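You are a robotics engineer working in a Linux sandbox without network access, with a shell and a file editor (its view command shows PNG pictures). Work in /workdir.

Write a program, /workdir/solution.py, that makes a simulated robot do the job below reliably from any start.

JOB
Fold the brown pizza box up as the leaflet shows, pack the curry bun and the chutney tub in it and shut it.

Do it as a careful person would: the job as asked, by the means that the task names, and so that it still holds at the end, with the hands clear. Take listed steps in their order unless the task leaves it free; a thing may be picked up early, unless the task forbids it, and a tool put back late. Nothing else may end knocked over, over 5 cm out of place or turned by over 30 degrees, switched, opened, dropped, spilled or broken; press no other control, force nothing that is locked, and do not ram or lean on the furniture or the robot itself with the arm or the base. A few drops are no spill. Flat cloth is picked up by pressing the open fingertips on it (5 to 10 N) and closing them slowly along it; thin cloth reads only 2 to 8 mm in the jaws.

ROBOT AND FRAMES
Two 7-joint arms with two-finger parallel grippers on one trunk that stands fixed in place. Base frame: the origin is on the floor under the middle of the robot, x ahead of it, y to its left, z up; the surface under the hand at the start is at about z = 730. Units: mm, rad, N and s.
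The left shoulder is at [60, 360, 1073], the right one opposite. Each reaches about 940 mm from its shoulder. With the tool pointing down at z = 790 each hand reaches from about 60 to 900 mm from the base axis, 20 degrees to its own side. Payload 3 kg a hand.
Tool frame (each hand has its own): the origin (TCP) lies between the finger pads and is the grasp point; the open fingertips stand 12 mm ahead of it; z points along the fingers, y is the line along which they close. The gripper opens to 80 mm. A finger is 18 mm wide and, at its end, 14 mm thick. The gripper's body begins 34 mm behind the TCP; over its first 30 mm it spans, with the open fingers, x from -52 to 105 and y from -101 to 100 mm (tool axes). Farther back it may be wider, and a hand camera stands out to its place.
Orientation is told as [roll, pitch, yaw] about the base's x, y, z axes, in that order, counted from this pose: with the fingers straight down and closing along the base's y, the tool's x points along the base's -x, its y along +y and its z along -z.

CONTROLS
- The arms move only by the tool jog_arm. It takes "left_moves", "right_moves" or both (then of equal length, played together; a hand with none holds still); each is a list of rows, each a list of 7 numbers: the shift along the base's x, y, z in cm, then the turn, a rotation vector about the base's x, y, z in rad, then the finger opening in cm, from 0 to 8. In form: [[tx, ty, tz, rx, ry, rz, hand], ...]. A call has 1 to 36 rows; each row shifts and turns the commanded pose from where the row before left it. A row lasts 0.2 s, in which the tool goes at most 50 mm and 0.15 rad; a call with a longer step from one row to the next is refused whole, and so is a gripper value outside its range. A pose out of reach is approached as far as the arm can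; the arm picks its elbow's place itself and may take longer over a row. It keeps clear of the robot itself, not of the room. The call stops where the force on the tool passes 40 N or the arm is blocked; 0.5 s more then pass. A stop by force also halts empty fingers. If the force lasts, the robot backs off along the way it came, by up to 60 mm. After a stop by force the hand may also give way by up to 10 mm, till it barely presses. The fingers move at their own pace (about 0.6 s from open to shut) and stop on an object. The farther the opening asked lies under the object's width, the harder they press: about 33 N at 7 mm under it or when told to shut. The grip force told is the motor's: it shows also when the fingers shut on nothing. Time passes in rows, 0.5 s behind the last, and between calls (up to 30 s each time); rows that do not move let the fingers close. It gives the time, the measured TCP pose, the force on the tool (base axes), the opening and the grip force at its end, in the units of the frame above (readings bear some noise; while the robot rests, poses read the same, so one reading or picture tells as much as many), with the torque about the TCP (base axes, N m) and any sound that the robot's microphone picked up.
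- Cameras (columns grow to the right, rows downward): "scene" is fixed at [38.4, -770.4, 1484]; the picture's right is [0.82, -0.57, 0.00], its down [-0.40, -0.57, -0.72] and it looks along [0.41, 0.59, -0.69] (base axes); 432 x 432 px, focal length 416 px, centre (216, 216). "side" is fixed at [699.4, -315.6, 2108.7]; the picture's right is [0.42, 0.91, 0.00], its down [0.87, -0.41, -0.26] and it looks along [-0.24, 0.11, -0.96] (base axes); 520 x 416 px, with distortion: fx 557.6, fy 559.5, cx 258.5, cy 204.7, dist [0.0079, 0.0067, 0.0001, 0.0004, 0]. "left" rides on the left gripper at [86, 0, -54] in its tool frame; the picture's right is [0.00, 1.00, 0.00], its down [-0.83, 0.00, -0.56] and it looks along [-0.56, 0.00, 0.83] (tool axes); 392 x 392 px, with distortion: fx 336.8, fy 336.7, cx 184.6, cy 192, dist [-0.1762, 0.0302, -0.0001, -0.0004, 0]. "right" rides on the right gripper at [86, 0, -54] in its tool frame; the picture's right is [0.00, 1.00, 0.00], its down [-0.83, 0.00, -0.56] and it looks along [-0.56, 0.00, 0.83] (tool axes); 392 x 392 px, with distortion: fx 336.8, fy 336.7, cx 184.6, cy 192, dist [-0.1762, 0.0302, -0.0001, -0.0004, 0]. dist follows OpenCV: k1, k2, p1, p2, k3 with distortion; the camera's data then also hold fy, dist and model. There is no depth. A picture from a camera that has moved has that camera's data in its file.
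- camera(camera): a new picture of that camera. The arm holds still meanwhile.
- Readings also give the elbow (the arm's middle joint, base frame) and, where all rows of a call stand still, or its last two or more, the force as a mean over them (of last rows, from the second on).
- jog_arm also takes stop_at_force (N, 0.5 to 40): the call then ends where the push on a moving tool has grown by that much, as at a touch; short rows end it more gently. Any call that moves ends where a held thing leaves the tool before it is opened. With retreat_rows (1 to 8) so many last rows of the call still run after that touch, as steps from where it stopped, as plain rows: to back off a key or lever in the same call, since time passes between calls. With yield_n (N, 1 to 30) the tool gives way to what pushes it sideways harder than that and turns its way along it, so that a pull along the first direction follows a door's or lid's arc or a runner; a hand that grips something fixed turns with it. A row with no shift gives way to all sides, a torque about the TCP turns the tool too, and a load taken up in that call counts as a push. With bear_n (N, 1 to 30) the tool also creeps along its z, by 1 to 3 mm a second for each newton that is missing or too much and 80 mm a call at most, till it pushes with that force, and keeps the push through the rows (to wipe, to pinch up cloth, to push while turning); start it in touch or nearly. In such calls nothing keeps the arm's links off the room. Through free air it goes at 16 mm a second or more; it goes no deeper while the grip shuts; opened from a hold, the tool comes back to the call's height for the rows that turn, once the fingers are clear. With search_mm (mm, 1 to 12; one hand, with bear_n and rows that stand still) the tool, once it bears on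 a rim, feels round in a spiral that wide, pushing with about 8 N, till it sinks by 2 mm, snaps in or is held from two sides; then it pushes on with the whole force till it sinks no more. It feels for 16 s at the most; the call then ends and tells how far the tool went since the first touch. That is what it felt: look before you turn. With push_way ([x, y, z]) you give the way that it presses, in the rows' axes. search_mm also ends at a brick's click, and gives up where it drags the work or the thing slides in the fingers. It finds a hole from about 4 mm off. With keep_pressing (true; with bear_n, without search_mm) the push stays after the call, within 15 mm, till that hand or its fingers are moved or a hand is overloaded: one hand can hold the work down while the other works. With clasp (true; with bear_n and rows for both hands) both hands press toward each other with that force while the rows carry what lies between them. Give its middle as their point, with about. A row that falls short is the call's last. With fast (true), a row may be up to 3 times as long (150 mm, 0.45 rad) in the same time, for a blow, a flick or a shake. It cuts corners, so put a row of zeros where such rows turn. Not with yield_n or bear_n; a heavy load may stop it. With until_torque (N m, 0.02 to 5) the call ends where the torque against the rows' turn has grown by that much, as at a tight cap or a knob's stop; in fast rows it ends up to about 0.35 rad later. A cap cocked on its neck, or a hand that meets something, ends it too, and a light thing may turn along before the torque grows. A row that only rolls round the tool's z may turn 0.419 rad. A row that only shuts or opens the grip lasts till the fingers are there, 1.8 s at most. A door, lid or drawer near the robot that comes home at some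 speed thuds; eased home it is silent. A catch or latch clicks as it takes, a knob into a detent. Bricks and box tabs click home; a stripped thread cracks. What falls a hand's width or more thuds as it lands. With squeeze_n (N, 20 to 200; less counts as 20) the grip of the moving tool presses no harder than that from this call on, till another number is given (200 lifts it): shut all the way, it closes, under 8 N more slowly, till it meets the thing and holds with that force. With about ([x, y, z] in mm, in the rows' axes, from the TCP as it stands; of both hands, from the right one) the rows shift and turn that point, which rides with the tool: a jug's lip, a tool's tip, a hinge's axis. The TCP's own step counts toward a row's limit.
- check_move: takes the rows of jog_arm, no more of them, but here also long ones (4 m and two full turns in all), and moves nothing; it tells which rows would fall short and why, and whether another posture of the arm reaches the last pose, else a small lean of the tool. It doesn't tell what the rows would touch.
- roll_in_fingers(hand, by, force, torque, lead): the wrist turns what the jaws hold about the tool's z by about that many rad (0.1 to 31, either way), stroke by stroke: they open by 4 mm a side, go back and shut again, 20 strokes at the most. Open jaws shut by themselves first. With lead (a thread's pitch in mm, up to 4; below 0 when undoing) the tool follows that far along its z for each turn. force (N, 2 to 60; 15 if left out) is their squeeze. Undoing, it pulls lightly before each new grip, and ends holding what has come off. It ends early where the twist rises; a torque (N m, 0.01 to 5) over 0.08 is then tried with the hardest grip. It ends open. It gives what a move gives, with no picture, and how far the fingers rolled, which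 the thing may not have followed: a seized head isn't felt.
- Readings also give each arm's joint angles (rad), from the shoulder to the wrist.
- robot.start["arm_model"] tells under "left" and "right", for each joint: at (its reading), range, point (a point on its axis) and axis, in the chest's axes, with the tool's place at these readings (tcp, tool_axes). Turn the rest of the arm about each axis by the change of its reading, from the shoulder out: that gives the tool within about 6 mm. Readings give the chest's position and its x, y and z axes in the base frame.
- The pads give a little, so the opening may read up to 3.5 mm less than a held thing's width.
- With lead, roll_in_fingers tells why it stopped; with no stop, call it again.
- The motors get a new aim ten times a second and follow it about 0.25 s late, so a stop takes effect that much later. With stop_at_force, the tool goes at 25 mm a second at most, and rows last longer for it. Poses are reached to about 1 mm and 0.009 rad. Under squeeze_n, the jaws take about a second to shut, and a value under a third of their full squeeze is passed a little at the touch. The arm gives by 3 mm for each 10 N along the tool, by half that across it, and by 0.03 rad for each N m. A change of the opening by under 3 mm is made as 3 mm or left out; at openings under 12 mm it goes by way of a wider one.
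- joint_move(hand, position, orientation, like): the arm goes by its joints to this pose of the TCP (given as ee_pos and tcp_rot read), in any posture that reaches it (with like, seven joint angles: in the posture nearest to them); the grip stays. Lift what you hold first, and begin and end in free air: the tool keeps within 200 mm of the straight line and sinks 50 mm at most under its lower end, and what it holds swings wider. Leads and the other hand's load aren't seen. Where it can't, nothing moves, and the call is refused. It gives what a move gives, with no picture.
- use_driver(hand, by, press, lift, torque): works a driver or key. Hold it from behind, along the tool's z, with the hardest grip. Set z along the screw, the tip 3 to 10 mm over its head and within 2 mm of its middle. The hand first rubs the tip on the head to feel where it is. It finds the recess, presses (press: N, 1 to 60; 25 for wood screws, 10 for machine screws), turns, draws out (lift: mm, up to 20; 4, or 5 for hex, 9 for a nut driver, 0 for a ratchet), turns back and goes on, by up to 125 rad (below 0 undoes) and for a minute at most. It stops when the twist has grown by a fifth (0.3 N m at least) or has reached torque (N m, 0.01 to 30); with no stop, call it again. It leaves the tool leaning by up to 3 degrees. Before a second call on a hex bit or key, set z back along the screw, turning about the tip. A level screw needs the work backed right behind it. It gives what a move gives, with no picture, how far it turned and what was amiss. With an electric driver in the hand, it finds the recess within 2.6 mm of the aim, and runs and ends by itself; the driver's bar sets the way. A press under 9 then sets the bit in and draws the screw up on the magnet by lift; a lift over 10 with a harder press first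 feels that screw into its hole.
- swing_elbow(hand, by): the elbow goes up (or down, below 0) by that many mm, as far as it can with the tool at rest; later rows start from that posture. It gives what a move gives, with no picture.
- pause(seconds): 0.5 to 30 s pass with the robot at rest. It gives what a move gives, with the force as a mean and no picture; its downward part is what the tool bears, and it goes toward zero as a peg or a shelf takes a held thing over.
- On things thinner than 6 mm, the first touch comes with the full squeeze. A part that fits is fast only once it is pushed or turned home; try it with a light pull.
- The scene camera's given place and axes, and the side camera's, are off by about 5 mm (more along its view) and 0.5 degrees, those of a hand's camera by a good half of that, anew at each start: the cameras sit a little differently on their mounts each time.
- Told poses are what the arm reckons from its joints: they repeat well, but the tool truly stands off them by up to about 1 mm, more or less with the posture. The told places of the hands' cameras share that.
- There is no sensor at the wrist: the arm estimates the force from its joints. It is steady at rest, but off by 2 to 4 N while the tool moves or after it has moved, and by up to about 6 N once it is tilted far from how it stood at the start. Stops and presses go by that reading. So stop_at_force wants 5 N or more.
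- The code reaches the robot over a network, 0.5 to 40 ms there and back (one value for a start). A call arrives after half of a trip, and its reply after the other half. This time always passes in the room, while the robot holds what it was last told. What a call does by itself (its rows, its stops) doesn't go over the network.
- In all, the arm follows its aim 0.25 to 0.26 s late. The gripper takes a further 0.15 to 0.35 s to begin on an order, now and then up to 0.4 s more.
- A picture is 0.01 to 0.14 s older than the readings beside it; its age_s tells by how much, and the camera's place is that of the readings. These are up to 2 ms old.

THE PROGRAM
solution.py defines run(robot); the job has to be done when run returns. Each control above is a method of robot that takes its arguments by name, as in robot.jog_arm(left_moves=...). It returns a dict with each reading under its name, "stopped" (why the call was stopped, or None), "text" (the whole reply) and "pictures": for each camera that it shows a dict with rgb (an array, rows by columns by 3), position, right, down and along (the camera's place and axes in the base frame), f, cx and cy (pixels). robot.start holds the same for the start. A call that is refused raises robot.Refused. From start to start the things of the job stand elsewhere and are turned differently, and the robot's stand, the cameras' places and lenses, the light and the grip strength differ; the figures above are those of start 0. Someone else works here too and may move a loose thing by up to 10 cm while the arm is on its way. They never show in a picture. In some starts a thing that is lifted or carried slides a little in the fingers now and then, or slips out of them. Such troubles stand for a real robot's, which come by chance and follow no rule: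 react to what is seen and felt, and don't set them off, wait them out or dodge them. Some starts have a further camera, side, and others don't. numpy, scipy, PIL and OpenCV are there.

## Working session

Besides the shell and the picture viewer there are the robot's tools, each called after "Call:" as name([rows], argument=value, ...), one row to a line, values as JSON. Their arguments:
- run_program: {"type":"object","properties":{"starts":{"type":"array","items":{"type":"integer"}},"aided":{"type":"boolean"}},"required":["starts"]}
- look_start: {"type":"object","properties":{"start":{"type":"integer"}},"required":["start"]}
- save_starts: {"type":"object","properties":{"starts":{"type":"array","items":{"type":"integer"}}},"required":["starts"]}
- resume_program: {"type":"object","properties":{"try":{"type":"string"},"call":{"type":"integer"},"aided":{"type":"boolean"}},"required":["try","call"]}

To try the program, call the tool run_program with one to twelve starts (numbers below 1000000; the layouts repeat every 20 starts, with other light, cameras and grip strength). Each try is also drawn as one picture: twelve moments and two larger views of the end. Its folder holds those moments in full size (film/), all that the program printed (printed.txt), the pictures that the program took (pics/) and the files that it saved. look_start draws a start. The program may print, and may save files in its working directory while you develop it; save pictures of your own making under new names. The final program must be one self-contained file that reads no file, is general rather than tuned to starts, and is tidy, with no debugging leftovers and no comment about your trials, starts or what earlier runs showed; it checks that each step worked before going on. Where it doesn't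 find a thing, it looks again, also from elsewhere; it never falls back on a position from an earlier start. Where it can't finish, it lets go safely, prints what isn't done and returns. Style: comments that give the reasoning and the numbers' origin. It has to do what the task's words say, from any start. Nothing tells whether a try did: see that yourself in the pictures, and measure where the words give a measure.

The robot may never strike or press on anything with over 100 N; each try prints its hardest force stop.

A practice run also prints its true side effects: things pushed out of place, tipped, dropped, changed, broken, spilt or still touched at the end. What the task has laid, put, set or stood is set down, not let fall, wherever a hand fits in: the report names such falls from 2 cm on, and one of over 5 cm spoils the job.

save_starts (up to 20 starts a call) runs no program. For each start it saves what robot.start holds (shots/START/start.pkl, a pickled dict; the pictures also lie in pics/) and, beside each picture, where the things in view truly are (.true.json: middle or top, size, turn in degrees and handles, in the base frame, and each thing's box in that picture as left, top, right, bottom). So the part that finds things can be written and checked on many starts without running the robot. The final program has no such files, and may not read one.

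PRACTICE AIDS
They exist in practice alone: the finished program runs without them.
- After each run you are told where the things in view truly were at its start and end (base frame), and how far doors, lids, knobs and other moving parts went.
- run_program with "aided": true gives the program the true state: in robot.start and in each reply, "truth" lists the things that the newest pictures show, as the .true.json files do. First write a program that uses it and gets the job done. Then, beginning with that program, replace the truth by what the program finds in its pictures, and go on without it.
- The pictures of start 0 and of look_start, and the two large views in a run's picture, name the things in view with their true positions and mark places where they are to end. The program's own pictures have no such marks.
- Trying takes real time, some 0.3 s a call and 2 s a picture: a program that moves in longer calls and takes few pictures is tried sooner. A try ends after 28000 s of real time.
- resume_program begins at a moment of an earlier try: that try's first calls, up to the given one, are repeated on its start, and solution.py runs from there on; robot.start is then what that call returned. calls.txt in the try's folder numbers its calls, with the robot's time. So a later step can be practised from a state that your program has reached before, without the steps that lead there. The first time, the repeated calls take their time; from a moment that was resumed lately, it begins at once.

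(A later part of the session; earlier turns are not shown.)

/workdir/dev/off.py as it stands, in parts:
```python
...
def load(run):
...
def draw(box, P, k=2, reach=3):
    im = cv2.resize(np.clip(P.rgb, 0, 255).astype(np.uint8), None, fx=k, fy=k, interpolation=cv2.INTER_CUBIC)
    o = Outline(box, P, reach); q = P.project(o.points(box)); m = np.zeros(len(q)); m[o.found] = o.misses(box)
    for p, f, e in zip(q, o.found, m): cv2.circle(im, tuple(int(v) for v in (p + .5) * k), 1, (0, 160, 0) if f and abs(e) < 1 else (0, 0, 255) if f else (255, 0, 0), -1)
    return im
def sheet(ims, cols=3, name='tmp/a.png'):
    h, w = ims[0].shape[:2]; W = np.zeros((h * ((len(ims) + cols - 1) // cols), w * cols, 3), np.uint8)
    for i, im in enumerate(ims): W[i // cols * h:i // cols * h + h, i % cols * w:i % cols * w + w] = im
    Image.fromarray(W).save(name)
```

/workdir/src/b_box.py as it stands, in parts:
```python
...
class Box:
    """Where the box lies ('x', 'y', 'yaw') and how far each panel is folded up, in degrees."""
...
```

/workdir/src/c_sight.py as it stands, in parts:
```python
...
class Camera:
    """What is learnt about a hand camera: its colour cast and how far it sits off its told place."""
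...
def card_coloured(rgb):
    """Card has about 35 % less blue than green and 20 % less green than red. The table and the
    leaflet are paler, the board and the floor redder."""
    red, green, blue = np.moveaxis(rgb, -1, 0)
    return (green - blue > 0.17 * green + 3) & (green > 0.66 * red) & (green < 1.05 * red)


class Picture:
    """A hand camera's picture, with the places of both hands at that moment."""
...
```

Call:
run_program(starts=[4,0], aided=true)

```text
start 4: the program ran to its end; ended at 427 s after 224 calls; force stops 0; side effects: none; picture: runs/057_start4/film.png
truly, at the start (base frame, mm): brown pizza box middle [441.0, -192.0, 731.0], turned 177.0 degrees; curry bun middle [603.0, 105.0, 757.0], turned 141.0 degrees; brown pizza box inside top [441.0, -194.0, 733.0], turned 177.0 degrees; chutney tub middle [672.0, 191.0, 756.0], turned 141.0 degrees; serving board middle [628.0, 136.0, 736.0], turned 141.0 degrees; pizza box leaflet middle [787.0, -308.0, 863.0], turned -98.0 degrees; brown pizza box left back ear middle [543.0, -310.0, 731.0], turned to 0.0 degrees (shut 90.0, open 0.0); brown pizza box left lid wing middle [528.0, -421.0, 731.0], turned to 0.0 degrees (shut 90.0, open 0.0); brown pizza box back wall middle [435.0, -305.0, 731.0], turned to -0.0 degrees (shut 90.0, open 0.0); brown pizza box lid middle [430.0, -413.0, 731.0], turned to 0.0 degrees (shut 90.0, open 0.0); brown pizza box left side middle [549.0, -198.0, 731.0], turned to 0.0 degrees (shut 90.0, open 0.0); brown pizza box inner wall middle [449.0, -30.0, 731.0], turned to 0.0 degrees (shut 90.0, open 0.0); brown pizza box left front ear middle [554.0, -82.0, 731.0], turned to -0.0 degrees (shut 90.0, open 0.0); brown pizza box wall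 top middle [448.0, -54.0, 731.0], turned to -0.0 degrees (shut 90.0, open 0.0); teal t-shirt middle [571.0, 490.0, 752.0], its own corners (two of the hem, then the upper outer ends) [[521.0, 467.0, 733.0], [576.0, 496.0, 732.0], [604.0, 428.0, 731.0], [528.0, 605.0, 731.0]], the middle of its top edge [617.0, 525.0, 732.0], 22% lying open; brown pizza box lid flap middle [424.0, -517.0, 731.0], turned to 0.0 degrees (shut 90.0, open 0.0)
truly, at the end (base frame, mm): brown pizza box middle [500.0, -168.0, 732.0], turned 175.0 degrees; curry bun middle [603.0, 105.0, 757.0], turned 141.0 degrees; brown pizza box inside top [500.0, -170.0, 733.0], turned 175.0 degrees; chutney tub middle [672.0, 191.0, 756.0], turned 141.0 degrees; brown pizza box lid flap middle [474.0, -492.0, 732.0], turned to 0.9 degrees (shut 90.0, open 0.0); brown pizza box right lid wing middle [388.0, -384.0, 743.0], turned to 44.3 degrees (shut 90.0, open 0.0); brown pizza box lid middle [482.0, -389.0, 731.0], turned to 0.0 degrees (shut 90.0, open 0.0); brown pizza box right back ear middle [431.0, -248.0, 753.0], turned to 96.9 degrees (shut 90.0, open 0.0); brown pizza box back wall middle [491.0, -281.0, 732.0], turned to -0.0 degrees (shut 90.0, open 0.0); brown pizza box left lid wing middle [580.0, -399.0, 732.0], turned to 0.2 degrees (shut 90.0, open 0.0); brown pizza box left back ear middle [556.0, -258.0, 754.0], turned to 96.9 degrees (shut 90.0, open 0.0); brown pizza box right side middle [413.0, -161.0, 753.0], turned to 89.1 degrees (shut 90.0, open 0.0); brown pizza box left side middle [587.0, -175.0, 753.0], turned to 88.5 degrees (shut 90.0, open 0.0); brown pizza box wall top middle [507.0, -80.0, 775.0], turned to 81.1 degrees (shut 90.0, open 0.0); brown pizza box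 right front ear middle [447.0, -75.0, 753.0], turned to 89.5 degrees (shut 90.0, open 0.0); brown pizza box inner wall middle [507.0, -83.0, 754.0], turned to 97.8 degrees (shut 90.0, open 0.0)
truly, parts that move: brown pizza box left back ear turns from 90 (shut) to 0 (open) degrees: 0 at the start, 0 to 162.8 on the way, 96.9 at the end; brown pizza box left lid wing turns from 90 (shut) to 0 (open) degrees: 0 at the start, 0 to 0.2 on the way, 0.2 at the end; brown pizza box back wall turns from 90 (shut) to 0 (open) degrees: -0 at the start, -0.2 to 0.4 on the way, -0 at the end; brown pizza box lid turns from 90 (shut) to 0 (open) degrees: 0 at the start, -0.4 to 0.1 on the way, 0 at the end; brown pizza box left side turns from 90 (shut) to 0 (open) degrees: 0 at the start, 0 to 115.5 on the way, 88.5 at the end; brown pizza box inner wall turns from 90 (shut) to 0 (open) degrees: 0 at the start, 0 to 108.8 on the way, 97.8 at the end; brown pizza box left front ear turns from 90 (shut) to 0 (open) degrees: -0 at the start, -0 to 109.9 on the way, 89.5 at the end; brown pizza box wall top turns from 90 (shut) to 0 (open) degrees: -0 at the start, -0 to 97.6 on the way, 81.1 at the end
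Could not fold the near wing: left hand out of reach, approached as far as the arm can: row 12 (row 12: the arm is stretched; short by 5.0 mm and 0.0 rad)
Could not fold the near wing: left hand out of reach, approached as far as the arm can: row 12 (row 12: the arm is stretched; short by 5.0 mm and 0.0 rad)
Not done: fold the near wing; fold the far wing; fold the flap; raise back wall and lid; pack the curry bun; pack the chutney tub; shut the box

start 0: the program ran to its end; ended at 277 s after 149 calls; force stops 0; side effects: none; picture: runs/057_start0/film.png
truly, at the start (base frame, mm): brown pizza box middle [393.0, -231.0, 731.0], turned -177.0 degrees; curry bun middle [467.0, 179.0, 757.0], turned 24.0 degrees; brown pizza box inside top [393.0, -233.0, 733.0], turned -177.0 degrees; chutney tub middle [511.0, 78.0, 756.0], turned 24.0 degrees; serving board middle [483.0, 142.0, 736.0], turned 24.0 degrees; brown pizza box left back ear middle [507.0, -338.0, 731.0], turned to 0.0 degrees (shut 90.0, open 0.0); pizza box leaflet middle [713.0, -348.0, 863.0], turned -89.0 degrees; brown pizza box left side middle [501.0, -226.0, 731.0], turned to 0.0 degrees (shut 90.0, open 0.0); brown pizza box back wall middle [399.0, -344.0, 731.0], turned to -0.0 degrees (shut 90.0, open 0.0); brown pizza box left lid wing middle [503.0, -450.0, 731.0], turned to 0.0 degrees (shut 90.0, open 0.0); brown pizza box lid middle [405.0, -452.0, 731.0], turned to 0.0 degrees (shut 90.0, open 0.0); brown pizza box left front ear middle [494.0, -110.0, 731.0], turned to -0.0 degrees (shut 90.0, open 0.0); brown pizza box right back ear middle [291.0, -350.0, 731.0], turned to 0.0 degrees (shut 90.0, open 0.0); teal t-shirt middle [521.0, 490.0, 752.0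], its own corners (two of the hem, then the upper outer ends) [[471.0, 467.0, 733.0], [526.0, 496.0, 732.0], [554.0, 428.0, 731.0], [478.0, 605.0, 731.0]], the middle of its top edge [567.0, 525.0, 732.0], 22% lying open; brown pizza box front wall middle [387.0, -118.0, 731.0], turned to -0.0 degrees (shut 90.0, open 0.0); brown pizza box right side middle [285.0, -237.0, 731.0], turned to 0.0 degrees (shut 90.0, open 0.0)
truly, at the end (base frame, mm): brown pizza box middle [432.0, -213.0, 731.0], turned -178.0 degrees; curry bun middle [467.0, 179.0, 757.0], turned 24.0 degrees; brown pizza box inside top [432.0, -215.0, 733.0], turned -178.0 degrees; chutney tub middle [511.0, 78.0, 756.0], turned 24.0 degrees; brown pizza box wall top middle [426.0, -75.0, 732.0], turned to 0.3 degrees (shut 90.0, open 0.0); brown pizza box front wall middle [427.0, -100.0, 732.0], turned to 0.0 degrees (shut 90.0, open 0.0); brown pizza box inner wall middle [425.0, -50.0, 732.0], turned to -0.0 degrees (shut 90.0, open 0.0); brown pizza box right front ear middle [332.0, -101.0, 751.0], turned to -0.0 degrees (shut 90.0, open 0.0); brown pizza box left back ear middle [509.0, -303.0, 761.0], turned to 78.6 degrees (shut 90.0, open 0.0); brown pizza box left front ear middle [503.0, -106.0, 760.0], turned to 54.5 degrees (shut 90.0, open 0.0); brown pizza box right back ear middle [361.0, -310.0, 761.0], turned to 76.7 degrees (shut 90.0, open 0.0); brown pizza box back wall middle [436.0, -326.0, 732.0], turned to 0.2 degrees (shut 90.0, open 0.0); brown pizza box left side middle [527.0, -209.0, 751.0], turned to 65.6 degrees (shut 90.0, open 0.0); brown pizza box right side middle [336.0, -217.0, 751.0], turned to 64.7 degrees (shut 90.0, open 0.0); brown pizza box lid middle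 [441.0, -434.0, 732.0], turned to -0.2 degrees (shut 90.0, open 0.0); brown pizza box left lid wing middle [539.0, -433.0, 732.0], turned to 0.0 degrees (shut 90.0, open 0.0)
truly, parts that move: brown pizza box left back ear turns from 90 (shut) to 0 (open) degrees: 0 at the start, 0 to 149.7 on the way, 78.6 at the end; brown pizza box left side turns from 90 (shut) to 0 (open) degrees: 0 at the start, 0 to 117.3 on the way, 65.6 at the end; brown pizza box back wall turns from 90 (shut) to 0 (open) degrees: -0 at the start, -0.2 to 0.4 on the way, 0.2 at the end; brown pizza box left lid wing turns from 90 (shut) to 0 (open) degrees: 0 at the start, 0 to 0.1 on the way, 0 at the end; brown pizza box lid turns from 90 (shut) to 0 (open) degrees: 0 at the start, -0.4 to 0.1 on the way, -0.2 at the end; brown pizza box left front ear turns from 90 (shut) to 0 (open) degrees: -0 at the start, -0 to 109 on the way, 54.5 at the end; brown pizza box right back ear turns from 90 (shut) to 0 (open) degrees: 0 at the start, 0 to 152.2 on the way, 76.7 at the end; brown pizza box front wall turns from 90 (shut) to 0 (open) degrees: -0 at the start, -0 to 0.1 on the way, 0 at the end
Could not fold the back ears in: right hand out of reach, approached as far as the arm can: row 5 (row 5: joint 4 at its end (1 is at the shoulder); short by 15.0 mm and 0.0 rad)
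Could not fold the front ears in: left hand out of reach, approached as far as the arm can: row 2 (row 2: the arm would meet the other arm; short by 5.0 mm and 0.0 rad)
The left hand could not draw back: left hand out of reach, approached as far as the arm can: row 2 (row 2: the arm would meet the other arm; short by 18.0 mm and 0.0 rad)
Could not fold the front ears in: left hand out of reach, approached as far as the arm can: row 3 (row 3: the arm would meet the other arm; short by 36.0 mm and 0.0 rad)
The left hand could not draw back: left hand out of reach, approached as far as the arm can: row 2 (row 2: the arm would meet the other arm; short by 18.0 mm and 0.0 rad)
Not done: fold the front ears in; fold the front wall up; lock the inner wall; move the tray within reach; set the back ears; fold the near wing; fold the far wing; fold the flap; raise back wall and lid; pack the curry bun; pack the chutney tub; shut the box
```

```bash
cd /workdir; cut -c1-220 runs/057_start4/log.txt | grep -v " cam "
```

```text
== find the blank t=0 elbows [array([ 159.,  329., 1383.]), array([ 111., -359., 1396.])]
[1] fly_both L(430.5 300.0 319.8) F(-2 -1 -0) R(429.1 -90.0 319.6) F(0 -1 -0) box<441 -192 731 -3/0> bun<603 105 757 141/0> tub<672 191 756 141/0> board<628 136 736 141/0>
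[4] fly_both L(428.7 59.7 319.3) F(-1 -0 -0) R(430.5 -370.8 319.7) F(-1 1 0)
[7] take_posture R(470.1 -479.7 200.4) F(-0 0 -0)
[8] take_posture L(469.8 59.9 200.2) F(-1 1 -1)
[9] fly_both L(-0.1 110.6 169.6) F(-1 0 -0) R(-0.3 -130.1 169.4) F(-0 -0 1)
[12] fly_both L(0.7 149.7 100.4) F(-1 0 -1) R(-0.8 -239.8 100.0) F(0 -1 1)
    fit 0.68 err(-0.8 -0.7 0.1)
    spot [ 470. -220.] {'curry bun': array([ 617.5,  103.2,  -17.3, -129.6]), 'chutney tub': array([667.7, 189.3,  18. , 430.3])} [array([1.8, 1.3, 2.3, 0.1, 0.1, 0.1]), array([-1.2, -2.4, -9.3, -0.3,  0. , -0.3])]
== fold the near side up t=15 elbows [array([ 292.,  316., 1298.]), array([  21., -682., 1111.])]
[15] fly_both L(-1.2 129.8 170.0) F(-0 -0 -1) R(-0.1 -54.9 89.9) F(-1 -0 -0)
    fit 0.67 0.2s err(-0.4 -0.7 0.2)
[18] hold R(0.6 -55.0 11.8) F(-1 -0 0)
[19] hold R(0.6 -54.9 3.2) F(-3 -4 20)
[20] hold R(0.6 -54.9 3.1) F(-4 -6 28)
[21] pry L(-96.9 58.5 9.1) F(-1 -0 -0) R(0.5 -54.8 3.1) F(-4 -6 28)
[22] pry L(-96.0 58.0 1.4) F(-1 1 2) R(0.5 -54.8 3.1) F(-4 -6 28)
[23] pry L(-86.3 57.7 1.8) F(-16 5 7) R(2.9 -55.1 3.1) F(1 -6 26) box<443 -193 731 -3/0>
[24] pry L(-73.9 58.8 30.1) F(-13 5 2) R(4.1 -55.0 3.1) F(6 -3 26) Rs=41 box<445 -193 731 -4/0>
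[25] pry L(-95.7 58.2 82.6) F(-1 -0 -2) R(3.9 -54.9 3.1) F(6 -3 26) Rs=14
[26] look_from L(-0.1 130.0 171.0) F(-0 -0 -1) R(3.7 -54.8 3.1) F(4 -4 26)
    fit 0.60 0.2s err(-0.3 -0.9 0.1) Rs 90/14
[28] bend L(-96.8 57.8 9.3) F(-1 -0 -1) R(0.5 -54.9 3.1) F(5 -3 26)
[29] bend L(-31.2 57.3 33.0) F(-10 2 3) R(0.5 -54.9 3.1) F(5 -3 26) Rs=120
[30] wait L(-30.9 57.5 33.0) F(-9 2 3) R(0.5 -54.8 3.1) F(5 -2 26)
[31] bend L(-86.3 58.9 86.3) F(-1 -1 -0) R(0.3 -55.1 3.1) F(5 -2 26) Rs=71
[32] look_from L(0.3 129.7 171.3) F(-0 -0 -1) R(0.2 -55.0 3.1) F(4 -3 27)
    fit 0.86 0.2s err(-0.5 -0.9 -0.0) Rs 69/71
== move the blank to free room t=67 elbows [array([ 270.,  321., 1320.]), array([ 219., -645., 1085.])]
[34] release R(0.5 -55.9 70.2) F(-1 -1 -1)
[35] move_to_spot R(470.0 -528.5 170.8) F(-0 -1 0)
[36] look_from L(0.2 60.4 169.3) F(-1 0 -1)
    fit 0.91 0.1s err(-0.2 -1.2 0.1)
[38] pinch_side L(-92.0 -1.1 14.8) F(-1 0 -0)
[39] pinch_side L(-86.4 0.1 8.3) F(-1 0 0)
[40] pinch_side L(-86.3 0.1 8.4) F(-1 -0 0) g2.9/23.0N Rs=90
[41] move_to_spot L(383.9 -219.1 8.5) F(0 1 2) g2.9/22.9N box<471 -219 732 0/0>
[42] unpinch L(-86.3 1.0 8.3) F(-0 -0 0) Rs=71
[43] unpinch L(-85.5 0.8 74.6) F(-2 0 -0)
[44] fly_both L(-0.3 110.1 170.1) F(-1 -0 -1) R(-0.1 -129.6 169.3) F(-1 -0 0)
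    fit 0.93 0.5s err(-0.5 -1.0 0.3) Rs 69/71
== fold the far side up t=85 elbows [array([ 288.,  289., 1296.]), array([ 117., -670., 1158.])]
[47] fly_both L(-1.3 128.8 170.0) F(-2 0 0) R(-0.1 -56.6 90.6) F(-0 -0 1)
    fit 0.89 0.2s err(-0.5 -0.9 0.3)
[50] hold R(-0.6 -54.9 11.4) F(-0 0 1)
[51] hold R(1.1 -55.2 3.3) F(-3 -4 19)
[52] hold R(1.1 -55.1 3.2) F(-4 -5 27)
[53] pry L(98.2 58.8 9.8) F(-0 -1 -0) R(1.2 -55.1 3.2) F(-4 -5 28)
[54] pry L(96.2 57.7 2.3) F(-2 -0 3) R(1.2 -55.0 3.2) F(-3 -4 26)
[55] pry L(86.8 59.9 2.3) F(10 0 1) R(0.5 -54.3 2.8) F(-6 -4 28)
[56] pry L(68.4 57.7 30.5) F(-0 -1 -1) R(-0.1 -53.7 3.1) F(-5 -2 28) Ls=5 box<469 -218 731 1/0>
[57] pry L(96.0 58.6 81.6) F(-1 1 -1) R(0.1 -53.6 3.1) F(-3 -2 27)
[58] look_from L(0.1 130.3 169.9) F(0 0 -1) R(0.2 -53.6 3.1) F(-4 -4 27)
    fit 0.85 0.2s err(-0.8 0.1 0.2) Ls 6/5
[60] pry L(97.3 57.5 10.8) F(-0 0 -1) R(1.3 -54.6 3.1) F(-4 -2 28)
[61] pry L(95.9 57.7 2.0) F(-2 2 3) R(1.3 -54.6 3.1) F(-3 -2 27)
[62] pry L(86.5 60.0 2.3) F(12 0 2) R(0.6 -53.4 3.1) F(-6 -2 28)
[63] pry L(72.4 60.8 30.6) F(9 1 0) R(0.1 -53.3 3.1) F(-7 -1 28) Ls=48 box<467 -217 731 2/0>
[64] pry L(96.1 58.5 82.1) F(0 0 -1) R(0.4 -53.3 3.1) F(-5 -1 28) Ls=19
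[65] look_from L(-0.6 129.5 169.9) F(-1 0 -0) R(0.7 -53.4 3.1) F(-5 -1 27)
    fit 0.88 0.2s err(-0.4 -0.3 -0.2) Ls 19/19
[67] bend L(96.5 58.2 10.9) F(-0 1 -1) R(0.9 -54.4 3.1) F(-4 -0 28)
[68] bend L(33.4 59.5 32.7) F(11 -0 0) R(0.9 -54.3 3.0) F(-5 -1 28) Ls=116
[69] wait R(0.4 -54.3 3.1) F(-6 -1 28)
[70] bend L(85.4 58.6 85.5) F(-1 -0 -1) R(0.6 -54.3 3.1) F(-5 -0 28) Ls=68
[71] look_from L(-0.6 130.8 169.9) F(-0 0 -1) R(0.7 -54.4 3.1) F(-4 -2 27)
    fit 0.87 0.2s err(-0.9 -0.2 -0.1) Ls 66/68
== fold the back ears in t=150 elbows [array([ 278.,  302., 1309.]), array([ 219., -644., 1101.])]
[73] release R(0.4 -55.0 69.5) F(0 -0 -1)
[74] fly_both L(0.2 112.3 90.4) F(0 -0 -0) R(0.4 -130.1 170.5) F(1 -0 -1)
    fit 0.92 0.2s err(-0.6 -0.6 -0.2)
[77] hold L(-0.1 111.6 12.0) F(-0 1 -1)
[78] hold L(0.0 111.9 3.2) F(-2 4 12)
[79] hold L(0.1 111.6 3.1) F(-3 5 16)
[80] fold_ears L(0.2 111.6 3.1) F(-2 2 16) R(86.2 -123.3 24.3) F(-0 0 -0)
[81] fold_ears L(0.2 111.4 3.1) F(-2 1 16) R(34.0 -62.9 27.6) F(-1 -1 -0) Lbe=151
[82] fold_ears L(0.2 111.4 3.1) F(-2 2 15) R(54.2 -130.2 73.5) F(-0 -0 -1) Ls=65 Lbe=76
[83] fold_ears L(0.2 111.4 3.1) F(-3 3 16) R(-85.4 -124.3 24.3) F(0 -2 -1)
[84] fold_ears L(0.5 111.4 3.0) F(-2 1 15) R(-32.9 -63.5 26.9) F(0 -1 -1) Rbe=149
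[85] fold_ears L(0.5 111.4 3.0) F(-2 2 15) R(-52.9 -129.4 72.5) F(-0 0 -1) Rs=68 Rbe=75
[86] look_from L(0.5 111.3 3.0) F(-2 1 15) R(0.5 -129.4 170.3) F(-1 1 0)
    fit 0.97 0.4s err(0.3 -0.3 -0.5) Lbe 84/76 Rbe 94/75
== fold the front ears in t=173 elbows [array([ 335.,  253., 1213.]), array([ 121., -666., 1170.])]
[88] release L(-1.1 112.4 69.1) F(-0 0 -0)
[89] fly_both L(0.5 129.1 170.7) F(-0 0 0) R(-0.4 -55.6 89.1) F(1 -1 -0)
    fit 0.80 0.3s err(-0.7 -0.3 -0.2)
[92] hold R(0.4 -54.9 11.8) F(-0 0 -0)
[93] hold R(0.4 -55.0 3.0) F(-4 -4 19)
[94] hold R(0.5 -54.9 2.9) F(-5 -5 27)
[95] fold_ears L(87.7 124.0 24.4) F(-1 -0 -0) R(0.6 -54.9 2.9) F(-4 -5 28)
[96] fold_ears L(27.5 90.8 31.6) F(1 2 -1) R(0.7 -54.7 2.9) F(-4 -5 27) Ls=78 Lfe=108
[97] fold_ears L(55.9 130.2 74.4) F(-1 -0 -2) R(0.7 -54.7 2.9) F(-4 -5 27) Ls=67 Lfe=53
[98] fold_ears L(-86.1 124.3 23.3) F(-1 0 -1) R(0.8 -54.6 2.9) F(-3 -4 27)
[99] fold_ears L(-25.0 90.2 31.0) F(-1 0 -1) R(0.9 -54.5 2.9) F(-3 -4 27) Rs=80 Rfe=108
[100] fold_ears L(-53.8 129.7 73.4) F(-1 -1 -1) R(0.9 -54.5 2.9) F(-3 -4 27) Rs=70 Rfe=54
[101] look_from L(0.0 129.9 170.5) F(-1 0 -2) R(0.9 -54.5 2.9) F(-3 -4 27)
    fit 0.77 0.3s err(-0.2 -1.0 -0.2) Lfe 49/53 Rfe 49/54
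== fold the front wall up t=196 elbows [array([ 278.,  300., 1309.]), array([ 221., -641., 1111.])]
[103] pry L(-0.1 199.4 7.3) F(-1 0 -1) R(1.0 -55.3 3.2) F(-3 -4 27)
[104] pry L(0.1 197.7 0.2) F(-1 1 3) R(1.0 -55.3 3.2) F(-3 -4 27)
[105] pry L(0.8 190.5 0.4) F(-6 18 12) R(1.1 -55.5 3.2) F(-2 -5 26)
[106] pry L(-0.4 155.7 64.5) F(-1 -0 -2) R(1.3 -56.5 3.0) F(-3 -6 27)
[107] pry L(0.0 197.3 80.3) F(-1 1 -3) R(1.3 -56.4 3.0) F(-2 -6 26)
[108] look_from L(0.2 170.1 170.3) F(-2 0 -1) R(1.3 -56.4 3.0) F(-2 -5 26) box<469 -218 731 2/0>
    fit 0.85 0.2s err(-0.5 -1.3 -0.3) fw -0/0
[110] pry L(0.4 199.5 7.8) F(-0 0 -1) R(0.4 -55.2 3.0) F(-2 -6 27)
[111] pry L(-0.1 197.7 0.2) F(-1 1 3) R(0.5 -55.1 3.0) F(-2 -5 26)
[112] pry L(0.2 190.8 0.2) F(-6 23 13) R(0.4 -55.4 3.1) F(-1 -6 26)
[113] pry L(0.6 156.2 63.8) F(-1 3 -0) R(0.7 -56.6 3.0) F(0 -7 27) fw=29 wt=28 iw=13
[114] pry L(-0.3 197.7 80.1) F(-0 0 -2) R(0.7 -56.5 3.0) F(-0 -7 28) fw=8 wt=10 iw=0
[115] look_from L(-0.7 168.2 170.6) F(-1 0 -0) R(0.7 -56.4 3.0) F(-0 -8 27)
    fit 0.95 0.3s err(0.0 -1.0 -0.4) fw 12/8 wt 0/10
[117] bend L(1.2 200.3 8.4) F(0 -1 -2) R(0.8 -55.2 3.0) F(0 -7 27)
[118] bend L(0.5 75.9 73.8) F(0 2 2) R(0.8 -55.1 3.0) F(0 -6 27) Ls=62 Rs=63 Lfe=110 Rfe=110 fw=98 wt=20 iw=7
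[119] bend L(-0.2 178.7 131.2) F(-0 -1 -2) R(0.8 -54.8 3.1) F(0 -7 26) Lfe=62 Rfe=63 fw=45 wt=11 iw=1
[120] look_from L(-0.1 170.3 169.9) F(-1 1 -1) R(0.8 -54.7 3.1) F(1 -6 26)
    fit 0.87 0.3s err(-0.4 -0.6 -0.6) Lfe 55/62 Rfe 54/63 fw 43/45
== lock the inner wall t=238 elbows [array([ 263.,  322., 1326.]), array([ 221., -641., 1112.])]
[122] release R(0.5 -54.8 70.8) F(1 0 -0)
[123] pinch_side R(91.7 -64.8 13.5) F(-1 -0 1)
[124] pinch_side R(86.3 -65.6 8.9) F(-0 -0 0) Lbe=74
[125] pinch_side R(86.4 -65.9 9.2) F(-0 -0 0) g2.6/23.3N Ls=89 Lfe=84 Rfe=56 fw=34 box<468 -220 731 2/0>
[126] lock_inner_wall R(86.5 -65.7 9.1) F(-4 -2 17) g2.6/23.1N
[127] lock_inner_wall L(0.3 214.3 45.1) F(-1 -1 -0) R(86.7 -65.6 9.0) F(-3 -1 17) g2.6/23.0N
[128] lock_inner_wall L(0.8 87.5 54.3) F(-3 8 7) R(86.7 -65.7 8.9) F(-2 -2 16) g2.9/23.2N Rs=75 Lfe=90 Rfe=120 fw=91 wt=63 iw=12
[129] lock_inner_wall R(86.5 -66.6 9.3) F(2 -3 2) g2.9/22.9N
[130] unpinch R(85.9 -64.9 9.0) F(-1 -1 -1) box<469 -222 731 3/0>
[131] unpinch R(86.7 -65.3 74.7) F(-1 -0 -0)
[132] pinch_side R(-92.6 -64.5 14.3) F(0 0 -0)
[133] pinch_side R(-86.5 -65.7 8.5) F(-0 -2 -0)
[134] pinch_side R(-86.7 -65.5 8.5) F(-0 -1 -1) g2.9/23.0N Rs=90 Rfe=90 wt=68
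[135] lock_inner_wall L(0.5 77.5 11.7) F(0 -2 3) g30.2/1.2N wt=98 iw=54
[136] unpinch R(-86.0 -65.6 8.4) F(-0 -1 0) iw=51 box<469 -219 731 3/0>
[137] unpinch R(-86.6 -65.6 74.1) F(-0 -0 -2)
[138] lock_inner_wall L(1.0 80.2 4.3) F(-1 1 3) g31.2/2.7N box<469 -216 731 2/0>
[139] lock_inner_wall L(-0.0 84.4 3.3) F(-0 -1 -0) g9.1/23.2N wt=71 iw=109 box<468 -223 732 2/0>
[140] lock_inner_wall L(0.1 84.5 3.3) F(0 -1 -0) iw=105
[141] lock_inner_wall L(0.6 84.6 63.2) F(-1 -0 -0)
[142] lock_inner_wall L(0.2 87.7 54.7) F(-0 0 0)
[143] lock_inner_wall L(0.7 86.9 46.6) F(-2 2 11) wt=81 iw=98 | heard: click, click
[144] lock_inner_wall L(0.1 87.7 89.7) F(-2 1 -0)
[145] fly_both L(0.4 129.2 170.9) F(-1 1 -1) R(0.6 -129.8 171.3) F(-1 -1 0)
    fit 0.91 1.3s err(-0.1 -0.4 -0.1) Ls 86/89 Rs 86/89 fw 90/89
== move the tray within reach t=288 elbows [array([ 284.,  304., 1304.]), array([ 114., -644., 1224.])]
[148] move_to_spot R(469.8 -530.6 168.6) F(0 0 -0)
[149] look_from L(-0.5 60.2 169.5) F(-2 -0 -2)
    fit 0.95 0.2s err(0.3 -0.4 -0.1)
[151] pinch_side L(-91.6 -0.8 14.2) F(-1 0 -1)
[152] pinch_side L(-86.5 0.4 9.6) F(-1 1 -1)
[153] pinch_side L(-86.4 0.3 9.8) F(-0 0 -0) g2.6/23.4N
[154] move_to_spot L(383.3 -164.1 9.3) F(-0 -0 -1) g2.9/23.3N box<470 -164 732 0/0>
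[155] unpinch L(-86.5 0.6 9.0) F(-0 -0 -0)
[156] unpinch L(-86.3 0.4 74.6) F(0 0 -1)
[157] fly_both L(0.0 109.8 170.5) F(-0 -1 -0) R(-0.2 -129.5 169.9) F(0 -0 -0)
    fit 0.94 0.5s err(0.4 -0.8 0.1) Rs 86/89
== set the back ears t=306 elbows [array([ 274.,  324., 1317.]), array([ 153., -630., 1231.])]
[160] fly_both L(0.2 55.9 89.9) F(-1 0 -1) R(0.3 -130.1 171.0) F(1 0 -1)
    fit 0.96 0.3s err(0.5 -0.8 0.2)
[163] hold L(0.6 54.5 12.2) F(-1 1 -0)
[164] hold L(-1.1 54.3 3.4) F(-3 3 10)
[165] hold L(-1.1 54.3 3.3) F(-5 5 16)
[166] fold_ears L(-1.0 54.2 3.3) F(-5 5 17) R(43.1 -131.9 22.5) F(-0 -1 0)
[167] fold_ears L(-0.9 54.1 3.3) F(-4 5 16) R(34.0 -56.0 23.7) F(-1 1 -1) Lbe=163
[168] wait L(-0.7 53.9 3.3) F(-4 4 16)
[169] fold_ears L(-0.6 53.8 3.3) F(-4 4 16) R(44.3 -129.9 67.8) F(0 -1 -1) Lbe=97
[170] fold_ears L(-0.6 53.8 3.3) F(-3 4 16) R(-41.5 -131.7 22.7) F(-0 0 0)
[171] fold_ears L(-0.6 53.8 3.3) F(-2 3 16) R(-32.7 -56.6 23.5) F(2 -0 -1) Rbe=163
[172] wait L(-0.6 53.7 3.3) F(-2 3 16)
[173] fold_ears L(-0.5 53.6 3.3) F(-2 4 16) R(-43.9 -130.0 67.4) F(-0 0 0) Rbe=97
[174] look_from L(-0.5 53.6 3.3) F(-1 2 14) R(-1.1 -129.8 170.4) F(-0 -0 0)
    fit 0.97 0.5s err(0.3 -0.2 0.1) Lbe 104/97 Rbe 103/97
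== fold the near wing t=347 elbows [array([ 338.,  253., 1206.]), array([ 151., -628., 1235.])]
[176] release L(-0.5 54.5 70.8) F(-0 1 -1)
[177] fly_both L(0.6 -119.6 169.8) F(-0 2 -1) R(0.4 -298.4 89.0) F(-0 1 0)
    fit 0.84 0.5s err(-0.1 -0.2 0.2)
[180] hold R(0.3 -298.1 11.9) F(0 -0 -0)
[181] hold R(0.2 -298.1 3.1) F(-4 -3 20)
[182] hold R(0.2 -298.1 2.9) F(-5 -4 28)
[183] pry L(-85.1 -187.7 9.6) F(-1 1 0) R(0.2 -298.1 2.9) F(-5 -3 28)
[184] pry L(-83.9 -186.6 2.8) F(-2 3 5) R(0.3 -298.1 2.9) F(-5 -3 28)
[185] pry L(-74.6 -187.4 2.1) F(-13 4 5) R(1.3 -298.4 3.0) F(-1 -3 26) box<473 -165 732 0/0>
[186] pry L(-58.1 -186.6 24.5) F(-2 1 -2) R(3.3 -298.4 3.0) F(4 -3 25) box<480 -165 732 -1/0>
[187] pry L(-83.6 -186.1 82.4) F(-0 0 -1) R(3.2 -298.3 3.0) F(4 -3 25)
[188] look_from L(-0.3 -120.2 169.9) F(-0 0 -1) R(3.2 -298.3 3.0) F(4 -2 25)
    fit 0.68 0.3s err(-1.1 -1.7 0.5) Rw 47/0
[190] pry L(-84.9 -186.8 10.5) F(0 1 -1) R(0.3 -298.4 3.0) F(3 -3 25)
[191] pry L(-82.9 -187.3 2.6) F(-1 1 3) R(0.3 -298.4 3.0) F(3 -3 25)
[192] pry L(-75.0 -188.2 1.9) F(-19 6 6) R(0.8 -298.8 3.0) F(6 -3 24)
[193] pry L(-57.2 -186.6 24.3) F(-1 0 -2) R(1.5 -298.6 3.0) F(8 -2 24) Rw=6 box<489 -167 732 -2/0>
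[194] pry L(-82.1 -186.7 82.2) F(1 2 -0) R(1.3 -298.5 3.0) F(8 -2 25)
[195] look_from L(1.5 -119.7 170.8) F(-0 0 -2) R(1.1 -298.5 2.9) F(7 -3 25)
    fit 0.72 0.4s err(-0.9 -2.2 -0.1) Rw 43/6
[197] pry L(-85.3 -186.9 9.7) F(-1 1 -0) R(-2.8 -297.6 2.9) F(6 -3 25)
[198] pry L(-83.6 -187.7 2.2) F(-1 1 2) R(-2.9 -297.9 2.8) F(6 -2 25)
[199] pry L(-74.9 -188.8 1.7) F(-23 13 10) g80.2/0.9N R(-2.1 -299.0 3.1) F(11 -5 23) box<492 -168 732 -3/0>
[200] pry L(-63.1 -187.8 22.6) F(-14 8 4) R(-1.6 -299.0 3.1) F(12 -4 23) Rw=43 box<500 -170 732 -4/0>
[201] pry L(-83.4 -187.6 82.6) F(-0 0 -1) R(-2.8 -298.3 3.0) F(8 -5 24) Rw=17 box<498 -169 732 -4/0>
[202] look_from L(-0.9 -120.4 169.5) F(-1 0 -0) R(-2.9 -298.3 2.9) F(7 -5 24)
    fit 0.82 0.4s err(-0.2 -1.4 0.1) Rw 13/17
[204] bend L(-82.6 -187.2 10.5) F(-2 0 -1) R(-2.8 -295.9 2.9) F(8 -4 25)
[205] bend L(-52.8 -187.0 28.3) F(-7 1 1) R(-2.8 -295.6 3.0) F(7 -4 24) Rw=74 SHORT row 12 (row 12: the arm is stretched; short by 5.0 mm and 0.0 rad)
!! fold the near wing Failed('left hand out of reach, approached as far as the arm can: row 12 (row 12: the arm is stretched; short by 5.0 mm and 0.0 rad)')
[206] let_go L(-52.5 -187.2 28.0) F(-6 1 0) R(-2.8 -295.6 3.0) F(8 -4 24)
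[207] let_go L(-51.5 -183.8 110.6) F(0 1 -1) R(-2.9 -295.5 3.0) F(7 -4 25) Rw=37
[208] let_go R(-2.9 -295.5 3.0) F(7 -4 24)
[209] let_go R(-6.6 -295.4 99.8) F(0 -1 -1)
[210] fly_both L(0.5 149.5 238.6) F(-1 -0 -1) R(-0.2 -229.3 240.4) F(1 -1 0)
    fit 0.98 0.3s err(0.0 -1.2 -0.2)
[213] fly_both L(0.2 -119.7 171.0) F(-0 -0 -1) R(-0.1 -298.6 90.1) F(0 -1 -0)
    fit 0.88 0.4s err(-0.1 -0.9 -0.2)
[216] hold R(0.7 -297.3 12.3) F(-0 -0 0)
[217] hold R(0.6 -298.0 3.1) F(-4 -3 22)
[218] hold R(0.6 -298.0 3.0) F(-5 -4 27)
[219] bend L(-79.0 -187.0 10.2) F(-1 -0 -1) R(0.7 -298.0 3.0) F(-5 -4 28)
[220] bend L(-45.4 -186.0 26.9) F(-3 2 -2) R(1.4 -297.6 3.0) F(-1 -2 26) Rw=85 box<500 -168 732 -5/0> SHORT row 12 (row 12: the arm is stretched; short by 5.0 mm and 0.0 rad)
!! fold the near wing Failed('left hand out of reach, approached as far as the arm can: row 12 (row 12: the arm is stretched; short by 5.0 mm and 0.0 rad)')
[221] let_go L(-45.3 -186.0 26.9) F(-3 2 -3) R(1.4 -297.6 3.0) F(-1 -2 26)
[222] let_go L(-47.5 -182.0 111.8) F(-1 -0 -1) R(1.5 -297.5 3.0) F(-1 -2 26) Rw=44
[223] let_go R(1.5 -297.5 3.0) F(-1 -2 26)
[224] let_go R(-0.4 -298.6 100.3) F(0 -0 -0)
real time 833 s
```

```bash
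cd /workdir; cut -c1-240 runs/057_start0/log.txt | grep -v " cam " | grep -E "^==|^!!|fit|SHORT|spot|fold_ears|hold|real"
```

```text
== find the blank t=0 elbows [array([ 208.,  326., 1362.]), array([  63., -353., 1400.])]
    fit 0.91 err(1.0 -1.3 -0.1)
    spot [ 434. -215.] {'curry bun': array([468.1, 183.3,  23.3, 113.7]), 'chutney tub': array([513. ,  74.2,   3.9, 110.9])} [array([ 3.5,  3.5,  5.9,  0.7, -0.6,  0.2]), array([ 2.8,  0.6, -9. , -0. , -0. ,  0.4])]
== fold the near side up t=18 elbows [array([ 278.,  288., 1305.]), array([ -17., -673., 1125.])]
    fit 0.85 0.2s err(0.6 -0.9 -0.1)
[18] hold R(-0.3 -55.1 11.7) F(-1 -1 0)
[19] hold R(0.3 -55.5 3.0) F(-4 -4 21)
[20] hold R(0.3 -55.5 2.9) F(-5 -6 27)
    fit 0.75 0.2s err(0.9 -0.2 -0.0) Rs 52/0
    fit 0.73 0.2s err(1.0 -0.5 0.3) Rs 52/0
    fit 0.92 0.2s err(0.7 -0.8 -0.2) Rs 18/15
    fit 0.99 0.2s err(1.1 -0.6 -0.4) Rs 64/68
== move the blank to free room t=94 elbows [array([ 262.,  296., 1321.]), array([ 156., -672., 1084.])]
[49] move_to_spot R(469.8 -530.9 170.2) F(-2 0 -1)
    fit 0.99 0.1s err(1.0 -0.1 -0.5)
[55] move_to_spot L(348.1 -214.4 9.2) F(-2 -1 0) g2.7/32.6N box<434 -214 732 0/0>
    fit 1.00 0.5s err(0.8 -0.7 -0.0) Rs 65/68
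== fold the far side up t=113 elbows [array([ 273.,  293., 1311.]), array([  89., -676., 1152.])]
    fit 0.99 0.2s err(1.0 -0.5 -0.1)
[64] hold R(0.3 -54.7 11.9) F(-1 -2 1)
[65] hold R(0.0 -54.7 3.1) F(-2 -4 20)
[66] hold R(0.0 -54.7 3.0) F(-3 -5 26)
    fit 0.99 0.2s err(0.8 -0.8 0.0) Ls 1/0
    fit 0.98 0.2s err(0.3 -0.5 -0.2) Ls 10/9
    fit 0.98 0.2s err(1.1 -0.3 0.0) Ls 67/69
== fold the back ears in t=176 elbows [array([ 259.,  306., 1326.]), array([ 201., -654., 1097.])]
    fit 0.99 0.2s err(1.0 -1.1 -0.2)
[91] hold L(-0.4 112.1 12.1) F(-2 -1 -0)
[92] hold L(0.9 111.4 3.6) F(-2 1 12)
[93] hold L(0.9 111.4 3.5) F(-3 3 17)
[94] fold_ears L(0.9 111.3 3.5) F(-3 4 17) R(85.5 -123.7 23.6) F(-1 -1 -0)
[95] fold_ears L(1.0 111.0 3.5) F(-4 2 16) R(33.7 -62.8 27.3) F(-2 -3 -0) Lbe=149 box<431 -213 732 2/0>
[96] fold_ears L(1.0 111.0 3.5) F(-3 1 15) R(52.9 -130.3 73.8) F(-1 -0 -1) Ls=66 Lbe=75
[97] fold_ears L(1.1 110.9 3.5) F(-4 2 16) R(-86.6 -124.1 63.6) F(-2 -1 1) SHORT row 5 (row 5: joint 4 at its end (1 is at the shoulder); short by 15.0 mm and 0.0 rad)
!! fold the back ears in Failed('right hand out of reach, approached as far as the arm can: row 5 (row 5: joint 4 at its end (1 is at the shoulder); short by 15.0 mm and 0.0 rad)')
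    fit 0.99 0.2s err(0.6 -0.5 -0.1)
    fit 0.94 0.2s err(0.5 -1.3 -0.1)
[108] hold L(0.1 111.0 11.9) F(-2 0 0)
[109] hold L(0.8 112.0 3.6) F(-3 3 13)
[110] hold L(0.8 112.0 3.6) F(-4 4 15)
[111] hold L(0.8 112.0 3.6) F(-4 5 18)
[112] fold_ears L(0.8 111.9 3.6) F(-5 5 18) R(54.2 -131.4 29.5) F(-0 -2 2)
[113] fold_ears L(0.8 111.8 3.6) F(-4 4 17) R(35.9 -63.4 28.2) F(-2 -0 -0) Lbe=150
[114] fold_ears L(0.9 111.8 3.6) F(-4 4 17) R(54.7 -130.0 74.2) F(-0 1 -2) Lbe=79
[115] fold_ears L(0.9 111.7 3.6) F(-4 4 18) R(-86.1 -124.7 24.0) F(-1 -2 1)
[116] fold_ears L(1.0 111.5 3.6) F(-4 3 18) R(-35.3 -62.7 27.9) F(0 -1 0) Rs=66 Rbe=152
[117] fold_ears L(1.0 111.5 3.6) F(-3 4 18) R(-54.8 -129.0 73.2) F(-1 -1 -0) Rbe=77
    fit 0.82 0.4s err(-1.0 -1.2 0.4) Lbe 83/79 Rbe 78/77
== fold the front ears in t=233 elbows [array([ 325.,  250., 1229.]), array([  79., -457., 1384.])]
    fit 0.97 0.2s err(0.2 -0.4 0.0)
[124] hold R(0.1 -55.0 12.6) F(-1 -1 0)
[125] hold R(0.3 -54.9 3.2) F(-6 -1 26)
[126] fold_ears L(87.8 124.0 24.1) F(0 0 -0) R(0.3 -54.9 3.2) F(-6 -1 26)
[127] fold_ears L(27.1 90.1 32.0) F(0 2 0) R(0.4 -54.9 3.2) F(-5 -0 26) Ls=78 Lfe=109
[128] fold_ears L(55.6 129.4 74.8) F(-1 -0 -1) R(0.5 -55.0 3.2) F(-5 -0 26) Ls=68 Lfe=53
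[129] fold_ears L(-11.6 127.1 74.7) F(-0 -1 -1) R(0.5 -54.9 3.2) F(-5 -1 26) SHORT row 2 (row 2: the arm would meet the other arm; short by 5.0 mm and 0.0 rad)
!! fold the front ears in Failed('left hand out of reach, approached as far as the arm can: row 2 (row 2: the arm would meet the other arm; short by 5.0 mm and 0.0 rad)')
[131] let_go L(-11.0 126.5 92.3) F(-1 0 -2) R(0.6 -54.9 3.2) F(-5 -1 26) SHORT row 2 (row 2: the arm would meet the other arm; short by 18.0 mm and 0.0 rad)
    fit 0.98 0.2s err(0.3 -0.2 0.0)
    fit 0.96 0.2s err(0.6 -0.7 0.0)
[140] hold R(0.6 -55.0 12.6) F(-0 -1 0)
[141] hold R(0.2 -55.4 3.1) F(-5 -4 25)
[142] fold_ears L(69.8 132.3 26.9) F(-1 -0 1) R(0.2 -55.4 3.1) F(-6 -4 26)
[143] fold_ears L(24.9 90.5 31.0) F(1 3 -2) R(0.3 -55.3 3.1) F(-5 -3 26) Lfe=105
[144] fold_ears L(53.3 130.0 74.6) F(1 0 -1) R(0.4 -55.3 3.1) F(-4 -4 24) Ls=66 Lfe=54
[145] fold_ears L(-15.8 128.0 74.6) F(-1 1 -0) R(0.4 -55.3 3.1) F(-5 -4 25) SHORT row 3 (row 3: the arm would meet the other arm; short by 36.0 mm and 0.0 rad)
!! fold the front ears in Failed('left hand out of reach, approached as far as the arm can: row 3 (row 3: the arm would meet the other arm; short by 36.0 mm and 0.0 rad)')
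[147] let_go L(-15.8 127.1 90.1) F(-1 -1 -1) R(0.4 -55.3 3.1) F(-5 -3 25) SHORT row 2 (row 2: the arm would meet the other arm; short by 18.0 mm and 0.0 rad)
real time 513 s
```

```bash
cd /workdir; cat >> dev/off.py <<'E'
def fits(run):
    """each fit of a run: its pictures (with the cameras as they were), the box believed before, the truth"""
    S, cams = load(run); F = pickle.load(open(glob.glob(f'runs/{run}*')[0] + '/fits.pkl', 'rb'))
    for f in F:
        G = [d for d in S if d['n'] <= f['n']][-f['count']:]; f['G'] = G; f['P'] = []
        for d in G:
            c = Camera(); c.gains, c.offset = f['cams'][d['cam']]; f['P'].append(Picture(c, d['pic'], d['P'].hands))
        f['true'] = G[-1].get('box'); f['box'] = Box(f['box']); f['run'] = run
    return F
def tint(box, P, k=1.4):
    im = draw(box, P, k); m = cv2.resize(card_coloured(P.rgb).astype(np.uint8), im.shape[1::-1], interpolation=cv2.INTER_NEAREST)
    cv2.drawContours(im, cv2.findContours(m, cv2.RETR_LIST, cv2.CHAIN_APPROX_NONE)[0], -1, (255, 0, 255), 1); return im
E
cat > tmp/t7.py <<'E'
exec(open('/workdir/dev/off.py').read())
ims=[]
F=fits('057_start4')
for f in F:
    if f['n'] in (27,189,33): ims.append(tint(f['true'],f['P'][0]))
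F=fits('057_start0')
for f in F[1:4]: ims.append(tint(f['true'],f['P'][0]))
sheet(ims,3)
E
python3 tmp/t7.py; cat tmp/reach.py tmp/tab.py; grep -E "pry L" runs/057_start0/log.txt | cut -c1-150
```

```text
import sys,os,pickle; os.chdir('/workdir/tmp')
exec(open('../dev/lib1.py').read()); STATE=None; exec(open('../dev/lib2.py').read())
st=pickle.load(open('../shots/4/start.pkl','rb'))
A={h:Arm(st,h) for h in('left','right')}
def best(h,tip,R,sws):
    out=[]
    for s in sws:
        q0=np.array([0.8,-1.0,-1.3,2.5,-0.9,1.0,-1.0]) if h=='right' else np.array([0.3,0.8,0.6,1.6,0.5,1,1.])
        q,e=A[h].ik(np.array(tip,float)-12*R[:,2],R,s,q0); out.append('%d:%s q4=%.2f'%(s,'ok' if e<1 else 'NO',q[3]))
    return ' '.join(out),q
for name,tip,R in [('pinch',(308,-310,740),rx(15)@RR),('pinch',(293,-310,740),rx(15)@RR),('pinch',(293,-250,740),rx(15)@RR),('pinch hi',(308,-310,805),rx(15)@RR),('pinch hi',(293,-250,805),rx(15)@RR),('ear',(315,-369,754),RR),('ear hi',(315,-369,800),RR),('hold',(385,-300,810),RR),('042',(333,-390,810),RR),
   ('lidpush',(385,-330,900),rx(30)@R0),('lidpush',(385,-250,905),rx(30)@R0),('lidpush',(385,-250,925),rx(30)@RR),('flap',(385,-500,735),R0)]:
    print(name,tip,best('right',tip,R,(0,30,55,75))[0])
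print(np.round(best('right',(440,-250,880),RR,(55,))[1],2).tolist(), np.round(best('left',(440,-50,880),RL,(35,))[1],2).tolist())
import json,glob,pickle,numpy as np
names=set()
for i in range(20):
    T={}
    for f in glob.glob(f'shots/{i}/pics/*.true.json'):
        for t in json.load(open(f))['things']:
            T[t['name']]=t
    names|=set(T)
    s=pickle.load(open(f'shots/{i}/start.pkl','rb'))
    def g(n):
        t=T.get(n)
        if not t: return None
        return [int(v) for v in t['centre']],t.get('yaw'),[int(v) for v in t.get('size',[])]
    print(i,'box',g('brown pizza box'),'leaf',g('pizza box leaflet'))
    print('    bun',g('curry bun'),'tub',g('chutney tub'),'board',g('serving board'))
    print('    ',list(s['pictures']),s['left_ee_pos'],s['right_ee_pos'],s['chest position'], np.round(s['pictures']['scene']['position']))
print(names)
[21] pry L(-97.8 58.1 10.1) F(-1 1 0) R(0.3 -55.5 2.9) F(-5 -5 27)
[22] pry L(-95.8 57.6 1.9) F(-1 0 5) R(0.3 -55.4 2.9) F(-4 -5 27)
[23] pry L(-86.5 57.9 2.1) F(-17 4 7) R(1.6 -55.6 2.9) F(0 -4 26) box<395 -231 731 3/0>
[24] pry L(-68.1 58.1 29.7) F(-2 -0 -2) R(2.8 -55.3 3.0) F(3 -3 25) box<397 -231 731 2/0>
[25] pry L(-95.5 58.4 81.9) F(-0 -0 -1) R(2.8 -55.3 3.1) F(3 -3 25)
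[28] pry L(-97.4 58.0 9.7) F(-1 -0 1) R(-0.3 -55.0 3.0) F(3 -2 26)
[29] pry L(-95.7 57.6 1.9) F(-1 0 1) R(-0.4 -55.0 3.0) F(3 -3 25)
[30] pry L(-87.4 57.5 2.3) F(-18 2 6) R(0.3 -55.3 3.1) F(6 -3 25)
[31] pry L(-67.2 57.7 29.9) F(-1 0 -2) R(0.5 -55.2 3.0) F(6 -2 25) box<400 -232 731 0/0>
[32] pry L(-95.4 57.9 83.0) F(-1 -0 -1) R(0.3 -55.0 3.0) F(5 -3 25)
[35] pry L(-96.6 58.1 9.8) F(-1 -0 -1) R(-1.1 -53.9 3.0) F(5 -2 24)
[36] pry L(-96.1 57.6 1.8) F(-1 0 3) R(-1.1 -53.9 3.0) F(4 -2 25)
[37] pry L(-87.2 57.6 1.8) F(-20 5 8) R(-0.4 -54.5 3.0) F(8 -3 24)
[38] pry L(-73.6 58.7 29.5) F(-13 6 1) R(0.5 -54.6 2.8) F(9 -3 24) Rs=41 box<404 -234 731 -1/0>
[39] pry L(-95.9 58.3 82.4) F(-2 0 -0) R(-0.6 -54.1 2.8) F(6 -2 24) Rs=15
[67] pry L(97.5 58.4 10.8) F(-1 0 1) R(0.1 -54.6 3.0) F(-3 -5 26)
[68] pry L(96.0 58.3 2.9) F(-3 2 7) R(0.1 -54.6 3.0) F(-2 -4 25)
[69] pry L(87.3 60.8 2.7) F(13 0 1) g80.1/1.1N R(-1.0 -53.9 2.9) F(-6 -4 26) box<432 -213 731 1/0>
[70] pry L(68.0 58.1 30.8) F(-0 -0 1) R(-1.4 -53.4 2.7) F(-6 -3 25)
[71] pry L(95.6 58.1 82.6) F(-0 -0 -2) R(-1.1 -53.3 2.7) F(-5 -3 25)
[74] pry L(96.9 57.2 10.1) F(-1 -0 -1) R(0.2 -55.2 2.7) F(-5 -2 28)
[75] pry L(97.0 58.3 2.8) F(-2 1 6) R(0.4 -54.7 2.6) F(-5 -2 28)
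[76] pry L(87.8 60.3 2.6) F(14 -0 1) R(-0.7 -54.5 2.7) F(-7 -2 28) box<431 -211 731 2/0>
[77] pry L(67.8 58.5 30.3) F(-0 0 -1) R(-0.8 -54.1 2.7) F(-8 -1 28) Ls=9
[78] pry L(96.8 59.3 82.5) F(-1 -1 -0) R(-0.3 -54.1 2.7) F(-6 -0 28)
```

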